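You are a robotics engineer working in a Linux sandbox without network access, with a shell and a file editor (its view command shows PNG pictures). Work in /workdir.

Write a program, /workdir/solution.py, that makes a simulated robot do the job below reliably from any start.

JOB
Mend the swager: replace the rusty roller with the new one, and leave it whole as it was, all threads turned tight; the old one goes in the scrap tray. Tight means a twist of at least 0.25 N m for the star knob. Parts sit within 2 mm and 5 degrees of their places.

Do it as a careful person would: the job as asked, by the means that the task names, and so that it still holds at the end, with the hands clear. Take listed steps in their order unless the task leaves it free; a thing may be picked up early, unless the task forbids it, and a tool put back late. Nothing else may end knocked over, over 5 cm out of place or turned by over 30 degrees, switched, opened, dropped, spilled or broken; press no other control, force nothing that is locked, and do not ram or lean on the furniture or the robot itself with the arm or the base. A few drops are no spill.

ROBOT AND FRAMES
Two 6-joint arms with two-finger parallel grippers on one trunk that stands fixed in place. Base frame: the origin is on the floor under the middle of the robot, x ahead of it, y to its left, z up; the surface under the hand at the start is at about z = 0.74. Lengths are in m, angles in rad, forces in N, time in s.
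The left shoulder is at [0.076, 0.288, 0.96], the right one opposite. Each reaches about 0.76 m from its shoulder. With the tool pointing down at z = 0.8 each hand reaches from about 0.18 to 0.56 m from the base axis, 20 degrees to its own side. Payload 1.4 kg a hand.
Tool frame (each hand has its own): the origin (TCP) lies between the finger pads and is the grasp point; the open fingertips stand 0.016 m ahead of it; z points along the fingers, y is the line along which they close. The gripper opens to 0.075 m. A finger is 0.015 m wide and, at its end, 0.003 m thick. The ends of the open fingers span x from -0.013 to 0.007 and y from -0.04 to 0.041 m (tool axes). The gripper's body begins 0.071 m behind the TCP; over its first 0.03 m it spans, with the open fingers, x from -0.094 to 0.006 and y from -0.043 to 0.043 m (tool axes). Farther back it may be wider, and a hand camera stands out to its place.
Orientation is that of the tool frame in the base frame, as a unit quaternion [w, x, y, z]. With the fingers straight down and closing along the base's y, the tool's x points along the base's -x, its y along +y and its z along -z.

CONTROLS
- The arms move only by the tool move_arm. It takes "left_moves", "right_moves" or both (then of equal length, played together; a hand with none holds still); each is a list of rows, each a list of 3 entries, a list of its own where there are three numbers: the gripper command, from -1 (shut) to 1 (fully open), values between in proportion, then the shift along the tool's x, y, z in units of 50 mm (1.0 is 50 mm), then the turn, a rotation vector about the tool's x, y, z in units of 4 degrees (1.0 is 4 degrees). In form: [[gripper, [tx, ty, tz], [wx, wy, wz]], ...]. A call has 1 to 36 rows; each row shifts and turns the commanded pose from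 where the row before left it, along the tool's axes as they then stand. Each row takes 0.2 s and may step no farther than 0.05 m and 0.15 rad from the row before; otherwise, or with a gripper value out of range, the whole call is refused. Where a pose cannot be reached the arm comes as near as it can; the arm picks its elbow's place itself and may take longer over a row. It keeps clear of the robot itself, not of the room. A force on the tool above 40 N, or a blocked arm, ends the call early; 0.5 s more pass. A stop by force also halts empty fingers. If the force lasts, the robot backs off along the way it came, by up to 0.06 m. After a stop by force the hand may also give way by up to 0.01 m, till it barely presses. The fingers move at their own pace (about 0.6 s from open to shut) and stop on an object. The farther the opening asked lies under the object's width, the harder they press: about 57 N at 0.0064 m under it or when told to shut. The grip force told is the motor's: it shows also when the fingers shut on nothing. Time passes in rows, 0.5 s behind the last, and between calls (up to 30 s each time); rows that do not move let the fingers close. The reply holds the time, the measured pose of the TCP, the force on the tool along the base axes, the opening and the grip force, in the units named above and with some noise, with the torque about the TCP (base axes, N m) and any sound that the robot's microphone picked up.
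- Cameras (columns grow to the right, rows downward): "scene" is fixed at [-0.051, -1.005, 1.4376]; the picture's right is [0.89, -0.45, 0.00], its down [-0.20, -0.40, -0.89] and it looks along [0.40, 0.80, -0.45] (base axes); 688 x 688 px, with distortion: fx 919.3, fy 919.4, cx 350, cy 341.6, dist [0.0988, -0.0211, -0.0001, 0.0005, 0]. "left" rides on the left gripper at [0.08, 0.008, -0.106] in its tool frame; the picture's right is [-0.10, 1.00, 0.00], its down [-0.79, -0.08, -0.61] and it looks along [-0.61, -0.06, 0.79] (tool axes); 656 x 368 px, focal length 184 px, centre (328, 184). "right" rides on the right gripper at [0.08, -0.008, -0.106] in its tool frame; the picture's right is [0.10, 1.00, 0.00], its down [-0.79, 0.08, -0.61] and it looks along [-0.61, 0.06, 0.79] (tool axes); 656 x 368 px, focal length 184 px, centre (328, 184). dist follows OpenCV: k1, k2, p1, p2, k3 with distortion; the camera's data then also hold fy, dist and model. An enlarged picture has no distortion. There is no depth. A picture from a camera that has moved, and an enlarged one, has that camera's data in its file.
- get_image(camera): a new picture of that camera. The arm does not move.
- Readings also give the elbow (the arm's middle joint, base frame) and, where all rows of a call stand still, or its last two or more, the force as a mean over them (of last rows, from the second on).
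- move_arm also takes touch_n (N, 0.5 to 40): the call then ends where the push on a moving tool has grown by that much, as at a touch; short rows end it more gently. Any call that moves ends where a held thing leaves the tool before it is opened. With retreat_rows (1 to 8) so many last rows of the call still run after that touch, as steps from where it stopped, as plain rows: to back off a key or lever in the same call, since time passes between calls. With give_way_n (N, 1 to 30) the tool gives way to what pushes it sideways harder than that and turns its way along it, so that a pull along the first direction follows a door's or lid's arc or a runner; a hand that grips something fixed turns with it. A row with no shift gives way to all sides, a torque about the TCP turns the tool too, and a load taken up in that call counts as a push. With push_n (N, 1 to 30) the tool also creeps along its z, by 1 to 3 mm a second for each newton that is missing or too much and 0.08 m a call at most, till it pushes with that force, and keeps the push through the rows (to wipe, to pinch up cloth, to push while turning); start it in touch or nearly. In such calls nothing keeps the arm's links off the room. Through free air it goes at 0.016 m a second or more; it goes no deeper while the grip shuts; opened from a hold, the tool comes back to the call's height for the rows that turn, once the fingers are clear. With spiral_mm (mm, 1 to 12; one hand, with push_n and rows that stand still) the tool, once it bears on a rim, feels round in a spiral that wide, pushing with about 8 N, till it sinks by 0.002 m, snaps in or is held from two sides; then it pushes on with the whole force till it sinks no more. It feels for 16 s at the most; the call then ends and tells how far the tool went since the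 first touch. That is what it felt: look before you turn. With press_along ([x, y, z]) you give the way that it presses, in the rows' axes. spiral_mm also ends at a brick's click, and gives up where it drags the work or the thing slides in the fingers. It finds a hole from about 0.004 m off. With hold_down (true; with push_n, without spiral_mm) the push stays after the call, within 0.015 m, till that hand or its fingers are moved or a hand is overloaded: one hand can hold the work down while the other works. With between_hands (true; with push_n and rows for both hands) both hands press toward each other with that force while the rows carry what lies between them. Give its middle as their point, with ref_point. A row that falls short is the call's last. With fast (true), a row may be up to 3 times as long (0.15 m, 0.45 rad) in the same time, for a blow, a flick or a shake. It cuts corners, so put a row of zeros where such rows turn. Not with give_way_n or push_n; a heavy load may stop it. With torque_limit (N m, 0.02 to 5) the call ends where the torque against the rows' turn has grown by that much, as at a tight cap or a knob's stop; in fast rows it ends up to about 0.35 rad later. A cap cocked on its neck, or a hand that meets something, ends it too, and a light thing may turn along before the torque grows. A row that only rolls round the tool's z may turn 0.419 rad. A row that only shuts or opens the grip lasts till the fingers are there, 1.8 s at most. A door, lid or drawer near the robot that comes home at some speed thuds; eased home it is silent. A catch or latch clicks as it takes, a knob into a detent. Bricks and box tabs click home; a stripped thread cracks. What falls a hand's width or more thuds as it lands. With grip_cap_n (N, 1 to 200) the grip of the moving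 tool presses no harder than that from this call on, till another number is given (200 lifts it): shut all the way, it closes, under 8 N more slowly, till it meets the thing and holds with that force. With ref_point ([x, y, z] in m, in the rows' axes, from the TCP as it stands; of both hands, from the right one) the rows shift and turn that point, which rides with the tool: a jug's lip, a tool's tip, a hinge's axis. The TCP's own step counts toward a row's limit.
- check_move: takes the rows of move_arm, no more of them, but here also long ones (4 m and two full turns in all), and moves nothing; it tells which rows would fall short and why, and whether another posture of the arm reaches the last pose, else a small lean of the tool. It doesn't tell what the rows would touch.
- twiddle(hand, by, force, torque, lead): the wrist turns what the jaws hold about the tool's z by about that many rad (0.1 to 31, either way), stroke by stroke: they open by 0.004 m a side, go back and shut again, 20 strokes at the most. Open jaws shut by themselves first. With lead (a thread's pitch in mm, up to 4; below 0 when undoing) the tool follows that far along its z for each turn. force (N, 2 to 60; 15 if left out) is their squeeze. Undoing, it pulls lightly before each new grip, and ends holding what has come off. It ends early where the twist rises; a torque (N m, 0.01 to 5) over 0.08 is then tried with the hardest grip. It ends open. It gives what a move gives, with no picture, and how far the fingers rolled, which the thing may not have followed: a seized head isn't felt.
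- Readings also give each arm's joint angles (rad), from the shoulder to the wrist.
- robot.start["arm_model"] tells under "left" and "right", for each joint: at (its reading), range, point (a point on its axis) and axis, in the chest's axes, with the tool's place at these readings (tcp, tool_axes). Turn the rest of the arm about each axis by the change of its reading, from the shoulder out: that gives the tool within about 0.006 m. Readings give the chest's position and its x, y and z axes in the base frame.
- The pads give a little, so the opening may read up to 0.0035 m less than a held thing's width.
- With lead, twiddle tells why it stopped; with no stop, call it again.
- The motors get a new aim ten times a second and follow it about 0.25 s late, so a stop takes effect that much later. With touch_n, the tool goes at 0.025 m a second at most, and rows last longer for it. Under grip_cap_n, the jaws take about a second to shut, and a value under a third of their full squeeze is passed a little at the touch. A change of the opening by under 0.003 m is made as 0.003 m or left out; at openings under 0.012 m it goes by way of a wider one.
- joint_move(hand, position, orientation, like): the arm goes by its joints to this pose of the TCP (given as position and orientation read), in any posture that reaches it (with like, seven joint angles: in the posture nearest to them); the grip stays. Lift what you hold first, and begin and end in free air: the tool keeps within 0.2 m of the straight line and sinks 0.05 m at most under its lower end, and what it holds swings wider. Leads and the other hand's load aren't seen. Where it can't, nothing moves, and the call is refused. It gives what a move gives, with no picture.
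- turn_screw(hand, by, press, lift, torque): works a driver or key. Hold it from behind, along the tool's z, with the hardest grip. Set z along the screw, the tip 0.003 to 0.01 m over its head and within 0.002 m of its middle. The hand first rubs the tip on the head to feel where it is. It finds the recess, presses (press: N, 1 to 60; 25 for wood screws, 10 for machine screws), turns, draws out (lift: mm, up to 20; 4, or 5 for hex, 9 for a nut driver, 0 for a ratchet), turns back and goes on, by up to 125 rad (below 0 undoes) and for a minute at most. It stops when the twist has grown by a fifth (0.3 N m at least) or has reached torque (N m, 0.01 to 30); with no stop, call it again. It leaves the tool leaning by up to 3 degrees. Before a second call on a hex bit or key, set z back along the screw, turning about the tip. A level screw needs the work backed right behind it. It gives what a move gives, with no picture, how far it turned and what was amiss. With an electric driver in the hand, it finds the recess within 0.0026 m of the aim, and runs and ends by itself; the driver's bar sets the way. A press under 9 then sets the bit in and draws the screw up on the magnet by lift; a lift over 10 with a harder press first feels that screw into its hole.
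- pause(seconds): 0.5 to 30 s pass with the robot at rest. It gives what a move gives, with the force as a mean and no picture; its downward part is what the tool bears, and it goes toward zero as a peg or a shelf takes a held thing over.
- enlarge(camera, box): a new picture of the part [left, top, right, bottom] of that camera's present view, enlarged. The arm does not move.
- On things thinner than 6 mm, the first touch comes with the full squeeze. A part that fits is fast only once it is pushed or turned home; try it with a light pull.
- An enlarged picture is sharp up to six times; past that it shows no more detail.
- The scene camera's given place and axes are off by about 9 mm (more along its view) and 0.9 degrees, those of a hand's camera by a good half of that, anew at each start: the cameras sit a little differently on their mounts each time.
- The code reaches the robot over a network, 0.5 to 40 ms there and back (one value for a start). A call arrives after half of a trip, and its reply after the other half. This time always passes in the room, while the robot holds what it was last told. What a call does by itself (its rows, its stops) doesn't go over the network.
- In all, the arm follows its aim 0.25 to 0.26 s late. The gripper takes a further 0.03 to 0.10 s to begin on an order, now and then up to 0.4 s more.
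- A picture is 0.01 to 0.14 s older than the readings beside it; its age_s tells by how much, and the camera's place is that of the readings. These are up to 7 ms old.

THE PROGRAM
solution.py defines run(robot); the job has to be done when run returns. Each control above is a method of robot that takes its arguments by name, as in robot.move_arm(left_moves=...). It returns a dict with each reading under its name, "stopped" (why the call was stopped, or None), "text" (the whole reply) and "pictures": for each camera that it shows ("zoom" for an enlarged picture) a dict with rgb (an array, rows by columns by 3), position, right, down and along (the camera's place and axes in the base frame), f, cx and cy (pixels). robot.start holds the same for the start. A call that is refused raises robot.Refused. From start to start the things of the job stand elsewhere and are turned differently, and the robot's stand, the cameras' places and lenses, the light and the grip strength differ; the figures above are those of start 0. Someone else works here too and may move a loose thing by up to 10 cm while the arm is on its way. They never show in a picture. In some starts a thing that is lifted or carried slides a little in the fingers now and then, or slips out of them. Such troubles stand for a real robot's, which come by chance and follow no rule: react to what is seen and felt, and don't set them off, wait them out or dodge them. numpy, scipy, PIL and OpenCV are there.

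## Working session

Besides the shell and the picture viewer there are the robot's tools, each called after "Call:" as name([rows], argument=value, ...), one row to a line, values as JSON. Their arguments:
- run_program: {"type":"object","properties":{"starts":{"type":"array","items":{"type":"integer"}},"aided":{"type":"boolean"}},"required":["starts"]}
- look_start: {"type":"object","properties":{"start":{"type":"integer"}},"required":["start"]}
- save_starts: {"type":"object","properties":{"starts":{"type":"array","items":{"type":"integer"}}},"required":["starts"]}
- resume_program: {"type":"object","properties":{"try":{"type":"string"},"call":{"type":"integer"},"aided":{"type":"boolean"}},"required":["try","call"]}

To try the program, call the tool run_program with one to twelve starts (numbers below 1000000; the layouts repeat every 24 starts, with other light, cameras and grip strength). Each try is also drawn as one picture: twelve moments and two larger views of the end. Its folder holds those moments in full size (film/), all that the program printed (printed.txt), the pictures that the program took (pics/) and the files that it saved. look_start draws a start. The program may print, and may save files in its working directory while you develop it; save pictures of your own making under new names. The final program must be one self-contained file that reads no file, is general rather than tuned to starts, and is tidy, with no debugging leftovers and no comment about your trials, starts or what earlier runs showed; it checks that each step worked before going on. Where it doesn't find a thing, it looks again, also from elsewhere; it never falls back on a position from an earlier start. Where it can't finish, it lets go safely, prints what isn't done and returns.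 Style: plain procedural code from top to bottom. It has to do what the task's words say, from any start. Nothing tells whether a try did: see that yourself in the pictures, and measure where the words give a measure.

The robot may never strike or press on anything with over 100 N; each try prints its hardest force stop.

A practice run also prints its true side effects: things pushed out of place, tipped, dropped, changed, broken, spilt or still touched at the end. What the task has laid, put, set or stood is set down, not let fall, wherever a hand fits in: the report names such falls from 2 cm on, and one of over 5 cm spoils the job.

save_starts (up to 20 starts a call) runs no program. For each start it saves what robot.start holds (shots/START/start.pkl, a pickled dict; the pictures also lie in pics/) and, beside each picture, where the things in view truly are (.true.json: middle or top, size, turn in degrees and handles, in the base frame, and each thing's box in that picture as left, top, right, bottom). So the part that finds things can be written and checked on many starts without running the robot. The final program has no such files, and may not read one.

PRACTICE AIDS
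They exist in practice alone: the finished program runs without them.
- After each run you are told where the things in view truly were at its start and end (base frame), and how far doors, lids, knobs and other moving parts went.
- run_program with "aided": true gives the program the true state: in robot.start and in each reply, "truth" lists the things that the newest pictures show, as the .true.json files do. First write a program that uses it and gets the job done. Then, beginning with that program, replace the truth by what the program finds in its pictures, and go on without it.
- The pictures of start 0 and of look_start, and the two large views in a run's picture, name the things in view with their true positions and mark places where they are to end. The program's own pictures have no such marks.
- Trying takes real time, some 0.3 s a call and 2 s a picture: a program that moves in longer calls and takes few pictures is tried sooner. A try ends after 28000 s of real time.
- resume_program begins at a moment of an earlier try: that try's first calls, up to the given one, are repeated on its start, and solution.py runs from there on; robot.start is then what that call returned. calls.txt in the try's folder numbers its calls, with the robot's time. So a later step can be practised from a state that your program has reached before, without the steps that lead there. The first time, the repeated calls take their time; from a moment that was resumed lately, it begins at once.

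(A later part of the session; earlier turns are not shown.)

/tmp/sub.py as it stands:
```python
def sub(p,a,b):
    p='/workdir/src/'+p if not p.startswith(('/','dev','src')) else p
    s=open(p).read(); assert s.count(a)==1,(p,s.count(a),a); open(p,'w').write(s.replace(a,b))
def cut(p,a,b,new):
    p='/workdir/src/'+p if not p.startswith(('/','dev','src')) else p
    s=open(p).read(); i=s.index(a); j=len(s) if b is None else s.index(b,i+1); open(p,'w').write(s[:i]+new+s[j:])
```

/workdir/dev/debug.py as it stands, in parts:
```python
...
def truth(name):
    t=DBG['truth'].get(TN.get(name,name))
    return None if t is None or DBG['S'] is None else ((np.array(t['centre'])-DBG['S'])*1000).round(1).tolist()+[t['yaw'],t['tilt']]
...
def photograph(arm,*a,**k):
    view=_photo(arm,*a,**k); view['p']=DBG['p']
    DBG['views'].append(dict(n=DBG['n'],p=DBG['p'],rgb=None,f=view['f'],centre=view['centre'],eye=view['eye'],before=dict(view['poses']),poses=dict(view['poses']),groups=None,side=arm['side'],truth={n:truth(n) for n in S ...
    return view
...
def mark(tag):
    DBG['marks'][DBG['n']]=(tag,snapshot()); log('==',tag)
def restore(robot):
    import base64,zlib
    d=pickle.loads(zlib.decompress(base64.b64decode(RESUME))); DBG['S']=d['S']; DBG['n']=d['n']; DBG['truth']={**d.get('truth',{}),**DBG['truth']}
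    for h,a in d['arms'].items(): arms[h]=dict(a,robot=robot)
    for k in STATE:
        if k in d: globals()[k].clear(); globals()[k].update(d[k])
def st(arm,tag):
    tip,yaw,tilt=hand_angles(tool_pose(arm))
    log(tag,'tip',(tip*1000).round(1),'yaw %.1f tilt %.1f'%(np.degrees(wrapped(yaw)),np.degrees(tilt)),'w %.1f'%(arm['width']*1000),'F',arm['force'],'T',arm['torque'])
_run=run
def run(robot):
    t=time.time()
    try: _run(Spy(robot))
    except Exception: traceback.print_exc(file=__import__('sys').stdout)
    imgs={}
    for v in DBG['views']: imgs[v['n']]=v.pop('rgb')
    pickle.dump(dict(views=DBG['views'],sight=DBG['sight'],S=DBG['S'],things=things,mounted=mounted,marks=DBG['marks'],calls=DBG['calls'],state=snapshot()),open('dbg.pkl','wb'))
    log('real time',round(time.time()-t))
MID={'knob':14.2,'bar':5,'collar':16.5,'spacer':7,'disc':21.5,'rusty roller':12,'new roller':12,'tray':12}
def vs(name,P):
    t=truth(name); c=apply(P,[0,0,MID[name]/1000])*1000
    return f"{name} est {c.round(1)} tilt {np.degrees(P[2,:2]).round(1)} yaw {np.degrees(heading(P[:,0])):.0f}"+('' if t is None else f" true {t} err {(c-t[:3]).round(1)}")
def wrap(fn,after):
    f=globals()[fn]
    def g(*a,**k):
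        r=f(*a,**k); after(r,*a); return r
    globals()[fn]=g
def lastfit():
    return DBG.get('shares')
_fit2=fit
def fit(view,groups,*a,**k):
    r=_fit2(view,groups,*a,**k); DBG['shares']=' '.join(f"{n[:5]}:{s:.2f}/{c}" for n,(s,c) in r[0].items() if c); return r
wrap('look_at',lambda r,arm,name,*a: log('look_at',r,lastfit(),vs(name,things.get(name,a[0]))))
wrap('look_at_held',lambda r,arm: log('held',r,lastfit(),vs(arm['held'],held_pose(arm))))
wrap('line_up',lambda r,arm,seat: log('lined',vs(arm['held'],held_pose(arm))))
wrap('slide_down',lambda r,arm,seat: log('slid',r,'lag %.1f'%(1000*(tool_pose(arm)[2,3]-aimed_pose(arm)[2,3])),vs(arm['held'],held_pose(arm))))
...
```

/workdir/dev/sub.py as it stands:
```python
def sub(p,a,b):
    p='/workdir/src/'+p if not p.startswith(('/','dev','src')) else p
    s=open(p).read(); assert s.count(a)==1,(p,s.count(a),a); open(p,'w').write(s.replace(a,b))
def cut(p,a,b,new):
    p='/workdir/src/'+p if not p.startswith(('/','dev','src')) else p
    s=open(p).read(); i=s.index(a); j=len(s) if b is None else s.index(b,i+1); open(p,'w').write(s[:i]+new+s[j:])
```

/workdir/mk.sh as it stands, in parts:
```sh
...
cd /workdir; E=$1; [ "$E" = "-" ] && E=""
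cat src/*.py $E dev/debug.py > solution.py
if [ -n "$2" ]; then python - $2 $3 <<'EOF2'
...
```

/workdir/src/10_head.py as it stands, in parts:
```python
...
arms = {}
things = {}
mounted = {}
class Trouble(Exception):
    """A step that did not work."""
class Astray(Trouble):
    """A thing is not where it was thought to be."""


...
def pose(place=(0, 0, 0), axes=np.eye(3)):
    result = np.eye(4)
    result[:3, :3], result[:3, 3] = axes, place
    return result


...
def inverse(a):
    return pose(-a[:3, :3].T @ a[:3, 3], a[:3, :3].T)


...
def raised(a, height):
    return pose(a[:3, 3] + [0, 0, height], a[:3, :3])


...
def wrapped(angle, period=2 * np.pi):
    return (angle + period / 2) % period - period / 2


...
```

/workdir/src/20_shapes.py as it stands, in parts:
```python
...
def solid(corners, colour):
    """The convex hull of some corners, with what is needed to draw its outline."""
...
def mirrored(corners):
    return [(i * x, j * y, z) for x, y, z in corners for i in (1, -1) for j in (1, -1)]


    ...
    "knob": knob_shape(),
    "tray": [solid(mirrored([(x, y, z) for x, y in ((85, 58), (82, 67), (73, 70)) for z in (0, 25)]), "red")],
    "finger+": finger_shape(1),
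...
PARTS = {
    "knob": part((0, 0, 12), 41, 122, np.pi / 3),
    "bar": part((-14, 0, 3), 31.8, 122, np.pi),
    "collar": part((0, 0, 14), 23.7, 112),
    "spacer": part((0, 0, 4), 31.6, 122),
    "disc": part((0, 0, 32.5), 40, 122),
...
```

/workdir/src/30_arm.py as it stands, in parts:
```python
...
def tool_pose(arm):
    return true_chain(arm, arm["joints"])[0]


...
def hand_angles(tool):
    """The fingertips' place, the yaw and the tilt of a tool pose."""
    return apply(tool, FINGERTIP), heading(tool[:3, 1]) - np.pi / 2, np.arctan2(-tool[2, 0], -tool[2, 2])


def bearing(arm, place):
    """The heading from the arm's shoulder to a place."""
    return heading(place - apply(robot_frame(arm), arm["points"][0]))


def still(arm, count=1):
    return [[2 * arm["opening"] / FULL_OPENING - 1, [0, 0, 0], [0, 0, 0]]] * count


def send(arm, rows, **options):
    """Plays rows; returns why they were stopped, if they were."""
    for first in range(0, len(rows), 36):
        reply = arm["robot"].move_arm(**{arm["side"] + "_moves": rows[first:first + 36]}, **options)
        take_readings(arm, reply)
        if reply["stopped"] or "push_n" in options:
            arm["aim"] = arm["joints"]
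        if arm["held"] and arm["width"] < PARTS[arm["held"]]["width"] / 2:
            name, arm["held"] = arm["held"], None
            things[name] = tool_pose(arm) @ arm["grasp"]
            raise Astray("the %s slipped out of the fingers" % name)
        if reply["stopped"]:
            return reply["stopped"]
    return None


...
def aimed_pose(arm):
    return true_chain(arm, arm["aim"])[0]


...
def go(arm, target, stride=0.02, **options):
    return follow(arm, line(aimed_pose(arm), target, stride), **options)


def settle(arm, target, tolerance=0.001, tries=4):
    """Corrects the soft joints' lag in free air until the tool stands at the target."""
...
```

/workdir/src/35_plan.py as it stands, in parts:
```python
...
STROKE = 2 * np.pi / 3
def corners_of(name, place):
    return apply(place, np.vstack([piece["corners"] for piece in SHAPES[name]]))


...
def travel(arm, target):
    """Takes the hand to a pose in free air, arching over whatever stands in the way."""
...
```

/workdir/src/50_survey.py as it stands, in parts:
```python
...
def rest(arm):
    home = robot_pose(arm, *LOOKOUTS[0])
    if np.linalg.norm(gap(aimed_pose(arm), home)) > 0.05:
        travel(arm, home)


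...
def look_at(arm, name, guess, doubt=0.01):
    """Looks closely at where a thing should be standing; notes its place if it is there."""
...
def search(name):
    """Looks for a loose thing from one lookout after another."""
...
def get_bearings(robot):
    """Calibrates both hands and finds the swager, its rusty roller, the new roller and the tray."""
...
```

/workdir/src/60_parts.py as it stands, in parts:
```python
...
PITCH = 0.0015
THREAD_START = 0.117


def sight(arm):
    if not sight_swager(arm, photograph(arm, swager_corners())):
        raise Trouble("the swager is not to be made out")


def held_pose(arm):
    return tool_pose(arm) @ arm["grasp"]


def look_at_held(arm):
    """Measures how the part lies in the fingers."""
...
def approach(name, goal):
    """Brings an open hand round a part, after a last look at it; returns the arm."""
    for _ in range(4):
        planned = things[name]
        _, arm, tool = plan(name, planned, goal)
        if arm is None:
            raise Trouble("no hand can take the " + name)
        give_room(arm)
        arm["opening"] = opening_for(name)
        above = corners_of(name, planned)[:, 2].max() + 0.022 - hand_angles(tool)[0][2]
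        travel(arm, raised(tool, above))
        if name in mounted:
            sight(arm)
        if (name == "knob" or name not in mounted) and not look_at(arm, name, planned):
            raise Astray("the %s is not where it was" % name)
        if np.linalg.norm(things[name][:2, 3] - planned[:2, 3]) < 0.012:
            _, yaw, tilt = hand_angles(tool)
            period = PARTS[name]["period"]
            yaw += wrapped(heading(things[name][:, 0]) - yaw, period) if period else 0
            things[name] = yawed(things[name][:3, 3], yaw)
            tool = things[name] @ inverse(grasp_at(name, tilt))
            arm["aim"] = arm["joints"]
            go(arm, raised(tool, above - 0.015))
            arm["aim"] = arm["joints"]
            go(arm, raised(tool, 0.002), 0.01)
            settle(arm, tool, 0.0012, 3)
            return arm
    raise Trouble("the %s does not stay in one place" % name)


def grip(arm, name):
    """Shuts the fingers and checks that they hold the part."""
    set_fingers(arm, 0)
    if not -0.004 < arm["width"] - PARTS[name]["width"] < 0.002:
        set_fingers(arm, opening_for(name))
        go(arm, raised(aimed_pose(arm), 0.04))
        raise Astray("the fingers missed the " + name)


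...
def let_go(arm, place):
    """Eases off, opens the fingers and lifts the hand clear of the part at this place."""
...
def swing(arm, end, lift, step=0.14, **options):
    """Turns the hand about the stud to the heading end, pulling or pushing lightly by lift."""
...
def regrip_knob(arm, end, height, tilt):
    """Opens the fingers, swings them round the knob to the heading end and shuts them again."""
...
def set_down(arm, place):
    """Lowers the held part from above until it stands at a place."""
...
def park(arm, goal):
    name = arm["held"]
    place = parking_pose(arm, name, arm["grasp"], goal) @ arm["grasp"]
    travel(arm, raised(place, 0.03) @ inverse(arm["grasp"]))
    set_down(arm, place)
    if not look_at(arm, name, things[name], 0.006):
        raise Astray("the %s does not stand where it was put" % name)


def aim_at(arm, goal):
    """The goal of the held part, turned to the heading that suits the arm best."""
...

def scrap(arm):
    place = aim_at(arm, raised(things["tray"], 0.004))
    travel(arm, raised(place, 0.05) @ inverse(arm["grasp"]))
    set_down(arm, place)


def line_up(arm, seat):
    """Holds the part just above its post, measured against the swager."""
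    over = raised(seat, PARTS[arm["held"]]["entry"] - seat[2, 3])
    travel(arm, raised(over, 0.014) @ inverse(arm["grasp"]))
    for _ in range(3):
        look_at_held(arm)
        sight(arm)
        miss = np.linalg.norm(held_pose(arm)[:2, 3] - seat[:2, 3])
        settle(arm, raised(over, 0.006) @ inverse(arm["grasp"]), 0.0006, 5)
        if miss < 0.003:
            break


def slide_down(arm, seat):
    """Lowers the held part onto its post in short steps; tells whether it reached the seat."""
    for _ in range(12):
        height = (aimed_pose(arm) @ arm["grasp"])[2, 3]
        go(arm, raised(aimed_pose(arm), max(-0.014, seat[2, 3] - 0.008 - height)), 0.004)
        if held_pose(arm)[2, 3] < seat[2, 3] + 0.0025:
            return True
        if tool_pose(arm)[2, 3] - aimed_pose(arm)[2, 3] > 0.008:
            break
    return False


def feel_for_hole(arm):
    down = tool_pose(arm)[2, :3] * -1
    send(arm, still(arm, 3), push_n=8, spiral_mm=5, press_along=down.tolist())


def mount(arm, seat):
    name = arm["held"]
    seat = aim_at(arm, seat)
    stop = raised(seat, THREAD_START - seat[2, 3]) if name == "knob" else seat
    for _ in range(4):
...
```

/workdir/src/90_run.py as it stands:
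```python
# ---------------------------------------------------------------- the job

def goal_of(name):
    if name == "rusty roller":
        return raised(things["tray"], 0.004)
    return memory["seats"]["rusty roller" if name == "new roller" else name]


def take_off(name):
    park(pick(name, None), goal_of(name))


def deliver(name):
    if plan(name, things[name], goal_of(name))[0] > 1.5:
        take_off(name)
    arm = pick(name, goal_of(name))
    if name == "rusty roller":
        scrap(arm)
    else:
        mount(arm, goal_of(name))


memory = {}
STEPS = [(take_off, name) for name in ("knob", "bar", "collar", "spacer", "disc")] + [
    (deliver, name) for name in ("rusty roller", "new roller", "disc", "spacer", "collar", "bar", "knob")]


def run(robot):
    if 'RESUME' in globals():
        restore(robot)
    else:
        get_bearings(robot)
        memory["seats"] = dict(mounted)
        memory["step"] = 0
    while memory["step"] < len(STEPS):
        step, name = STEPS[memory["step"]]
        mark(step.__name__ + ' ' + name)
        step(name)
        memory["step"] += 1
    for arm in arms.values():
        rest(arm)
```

View /tmp/a.png

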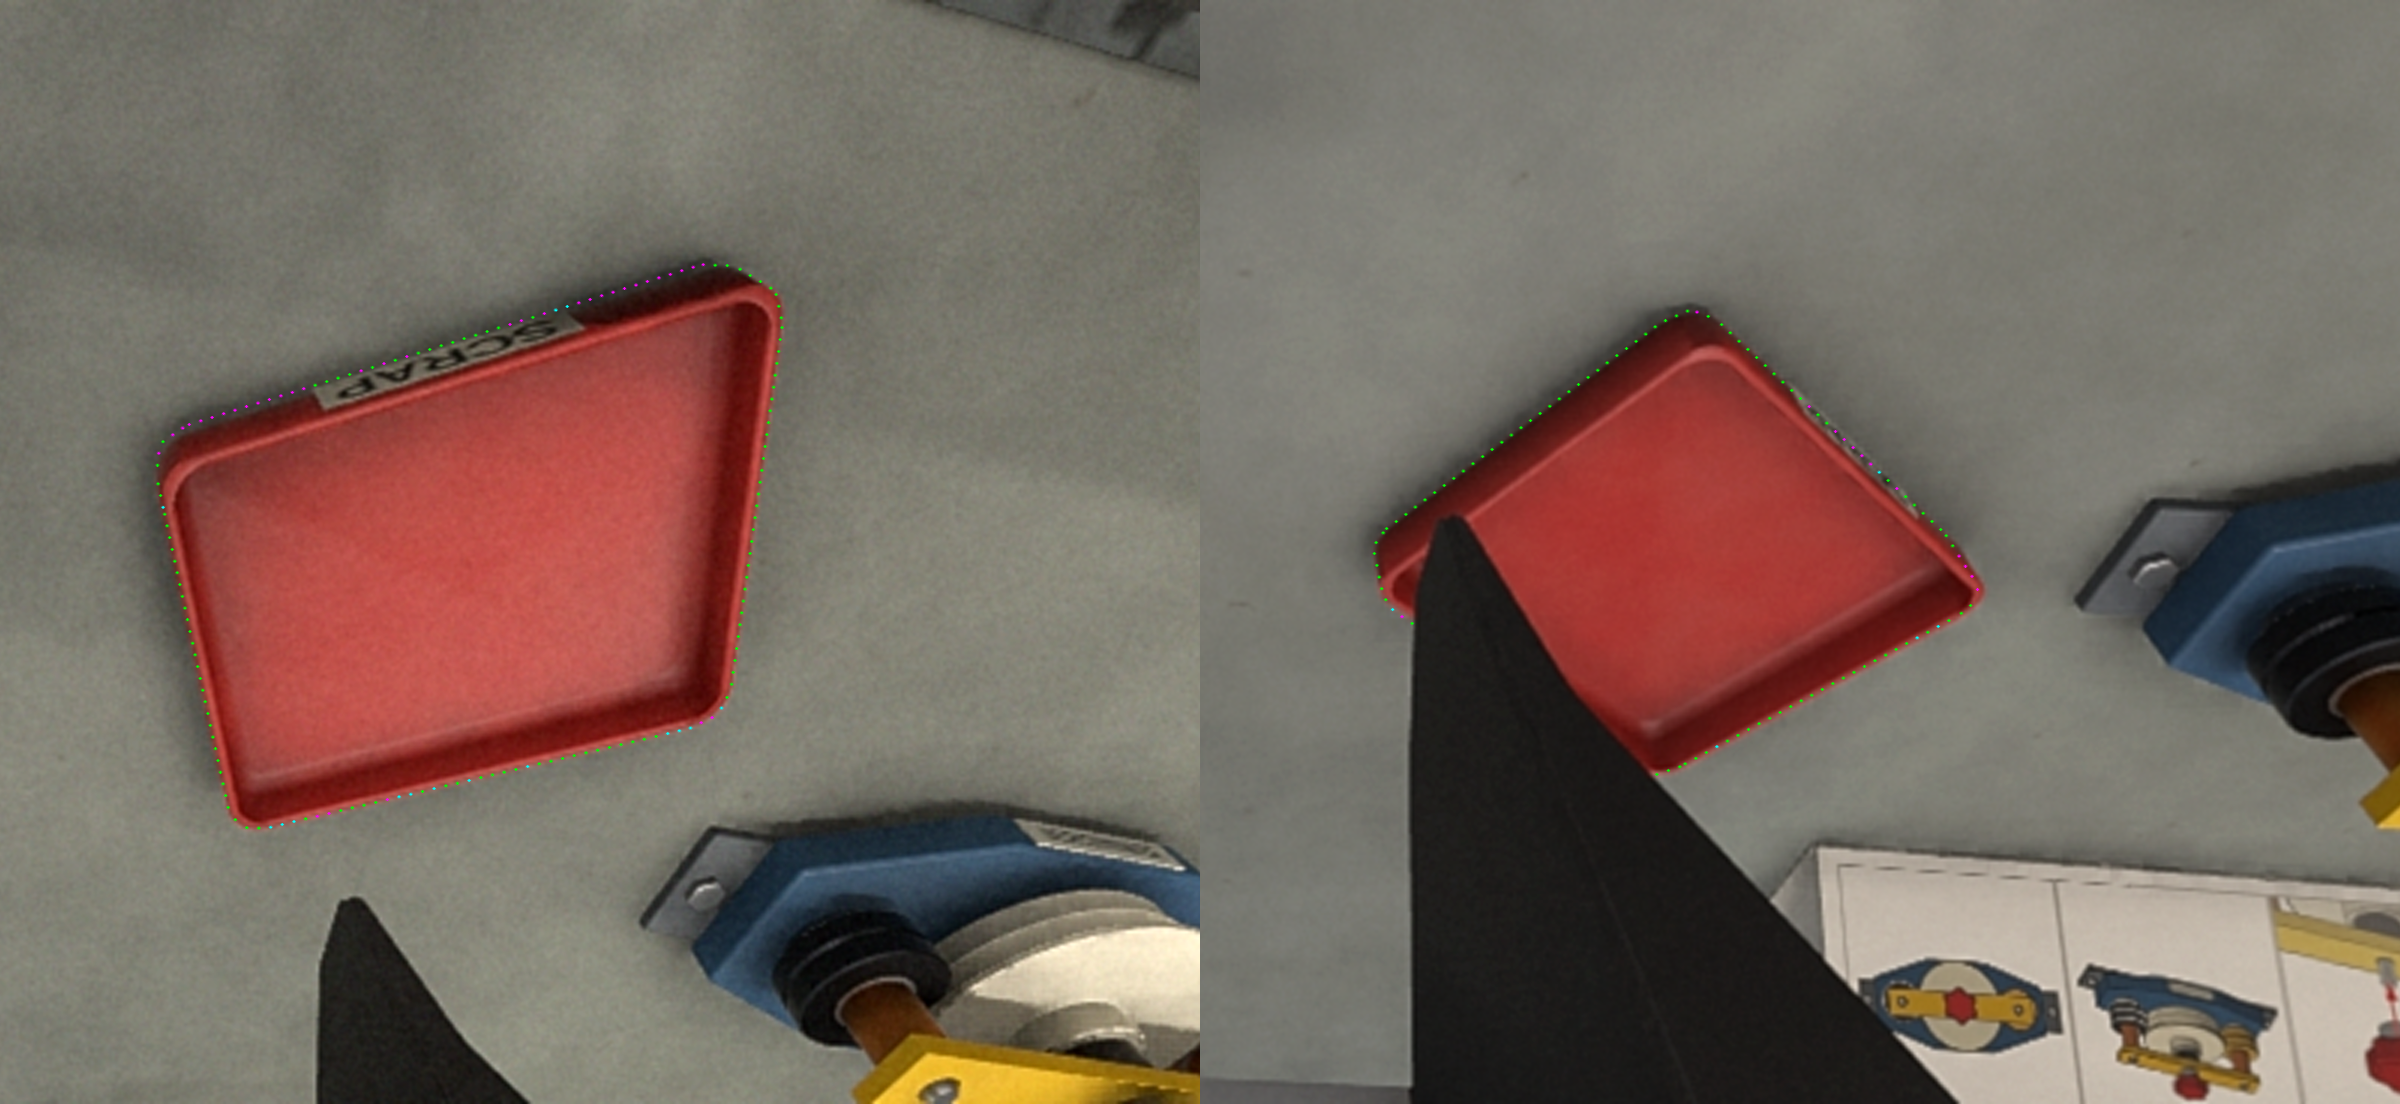

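```bash
cd /workdir/dev && python - <<'E'
from sub import *
sub('20_shapes.py','''solid(mirrored([(x, y, z) for x, y in ((85, 58), (82, 67), (73, 70)) for z in (0, 25)]), "red")]''','''solid(mirrored([(x - inset, y - inset, z) for x, y in ((85, 60), (82, 67), (75, 70))
                             for z, inset in ((0, 3), (25, 0))]), "red")]''')
sub('10_head.py','''    """A thing is not where it was thought to be."""
''','''    """A thing, named by the first argument, is not where it was thought to be."""
''')
sub('30_arm.py','''raise Astray("the %s slipped out of the fingers" % name)''','''raise Astray(name, "slipped out of the fingers")''')
sub('60_parts.py','''raise Astray("the %s is not where it was" % name)''','''raise Astray(name, "is not where it was")''')
sub('60_parts.py','''raise Astray("the fingers missed the " + name)''','''raise Astray(name, "is not between the fingers")''')
sub('60_parts.py','''raise Astray("the %s does not stand where it was put" % name)''','''raise Astray(name, "does not stand where it was put")''')
cut('60_parts.py','def scrap(',None,'''def scrap(arm):
    """Stands the held roller in the middle of the tray."""
    for _ in range(4):
        place = aim_at(arm, raised(things["tray"], 0.004))
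        travel(arm, raised(place, 0.06) @ inverse(arm["grasp"]))
        if not look_at(arm, "tray", things["tray"], 0.015):
            search("tray")
        elif np.linalg.norm(things["tray"][:2, 3] - place[:2, 3]) < 0.02:
            break
    set_down(arm, place)
    if not look_at(arm, "rusty roller", things["rusty roller"], 0.006):
        raise Astray("rusty roller", "does not stand where it was put")


def line_up(arm, seat, height):
    """Holds the part at a height over its seat, measured against the swager."""
    for _ in range(3):
        look_at_held(arm)
        sight(arm)
        miss = np.linalg.norm(held_pose(arm)[:2, 3] - seat[:2, 3])
        settle(arm, raised(seat, height - seat[2, 3]) @ inverse(arm["grasp"]), 0.0006, 5)
        if miss < 0.003:
            break


def slide_down(arm, seat):
    """Lowers the held part onto its post in short steps; tells whether it reached the seat."""
    for _ in range(12):
        height = (aimed_pose(arm) @ arm["grasp"])[2, 3]
        go(arm, raised(aimed_pose(arm), max(-0.014, seat[2, 3] - 0.008 - height)), 0.004)
        if held_pose(arm)[2, 3] < seat[2, 3] + 0.0025:
            return True
        if tool_pose(arm)[2, 3] - aimed_pose(arm)[2, 3] > 0.008:
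            break
    return False


def feel_for_hole(arm):
    down = tool_pose(arm)[2, :3] * -1
    send(arm, still(arm, 3), push_n=8, spiral_mm=5, press_along=down.tolist())


def mount(arm, seat):
    name = arm["held"]
    seat, entry = aim_at(arm, seat), PARTS[name]["entry"]
    stop = raised(seat, THREAD_START - seat[2, 3]) if name == "knob" else seat
    travel(arm, raised(seat, entry + 0.014 - seat[2, 3]) @ inverse(arm["grasp"]))
    for _ in range(4):
        mark('line up ' + name)
        line_up(arm, seat, SHOULDER + 0.006 if name in ("disc", "spacer") else entry + 0.006)
        line_up(arm, seat, SHOULDER + 0.006 if name in ("disc", "spacer") else entry + 0.006)
        if slide_down(arm, stop):
            break
        feel_for_hole(arm)
        if slide_down(arm, stop):
            break
        go(arm, raised(tool_pose(arm), entry + 0.012 - held_pose(arm)[2, 3]), 0.008)
    else:
        raise Trouble("the %s does not go onto its post" % name)
    if name == "knob":
        mark('thread')
        screw_on_knob(arm)
    let_go(arm, seat)
    mounted[name] = seat
    sight(arm)


def screw_on_knob(arm):
    """Turns the knob down its thread until it is tight."""
    start = bearing(arm, np.zeros(3)) + STROKE / 2
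    tilt, height = hand_angles(tool_pose(arm))[2], THREAD_START
    swing(arm, start, 0)
    st(arm, 'back')
    arm["held"] = None
    for count in range(30):
        stopped = swing(arm, start - STROKE, -0.006 * (count > 0), 0.14 if count < 14 else 0.07, torque_limit=0.2)
        st(arm, 'stroke %d %s' % (count, truth('knob')))
        if stopped:
            mark('stopped')
            if count > 10:
                break
        height = max(height - PITCH / 3, 0.1078)
        regrip_knob(arm, start, height, tilt)
        if count % 4 == 0:
            photograph(arm, corners_of('knob', pose([0, 0, height])))
        mark('stroke %d' % count)
    for _ in range(8):
        if arm['torque'][2] > 0.4:
            break
        swing(arm, hand_angles(aimed_pose(arm))[1] - 0.05, 0)
        send(arm, still(arm, 3))
        st(arm, 'tighten, lag %.1f' % np.degrees(wrapped(hand_angles(tool_pose(arm))[1] - hand_angles(aimed_pose(arm))[1])))
    arm["held"] = "knob"

''')
sub('60_parts.py','THREAD_START = 0.117\n','THREAD_START = 0.117\nSHOULDER = 0.097\n')
cut('90_run.py','def run(',None,'''def run(robot):
    if 'RESUME' in globals():
        restore(robot)
    else:
        get_bearings(robot)
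        memory["seats"] = dict(mounted)
        memory["step"] = 0
    while memory["step"] < len(STEPS):
        step, name = STEPS[memory["step"]]
        for _ in range(3):
            mark(step.__name__ + ' ' + name)
            try:
                step(name)
                break
            except Astray as astray:
                print("The %s %s." % astray.args)
                mark('astray')
                search(astray.args[0])
        memory["step"] += 1
    for arm in arms.values():
        rest(arm)
''')
sub('dev/debug.py' if False else '/workdir/dev/debug.py',"wrap('line_up',lambda r,arm,seat:","wrap('line_up',lambda r,arm,*a:")
E
cd .. && ./mk.sh -
```

```text
(no output)
```

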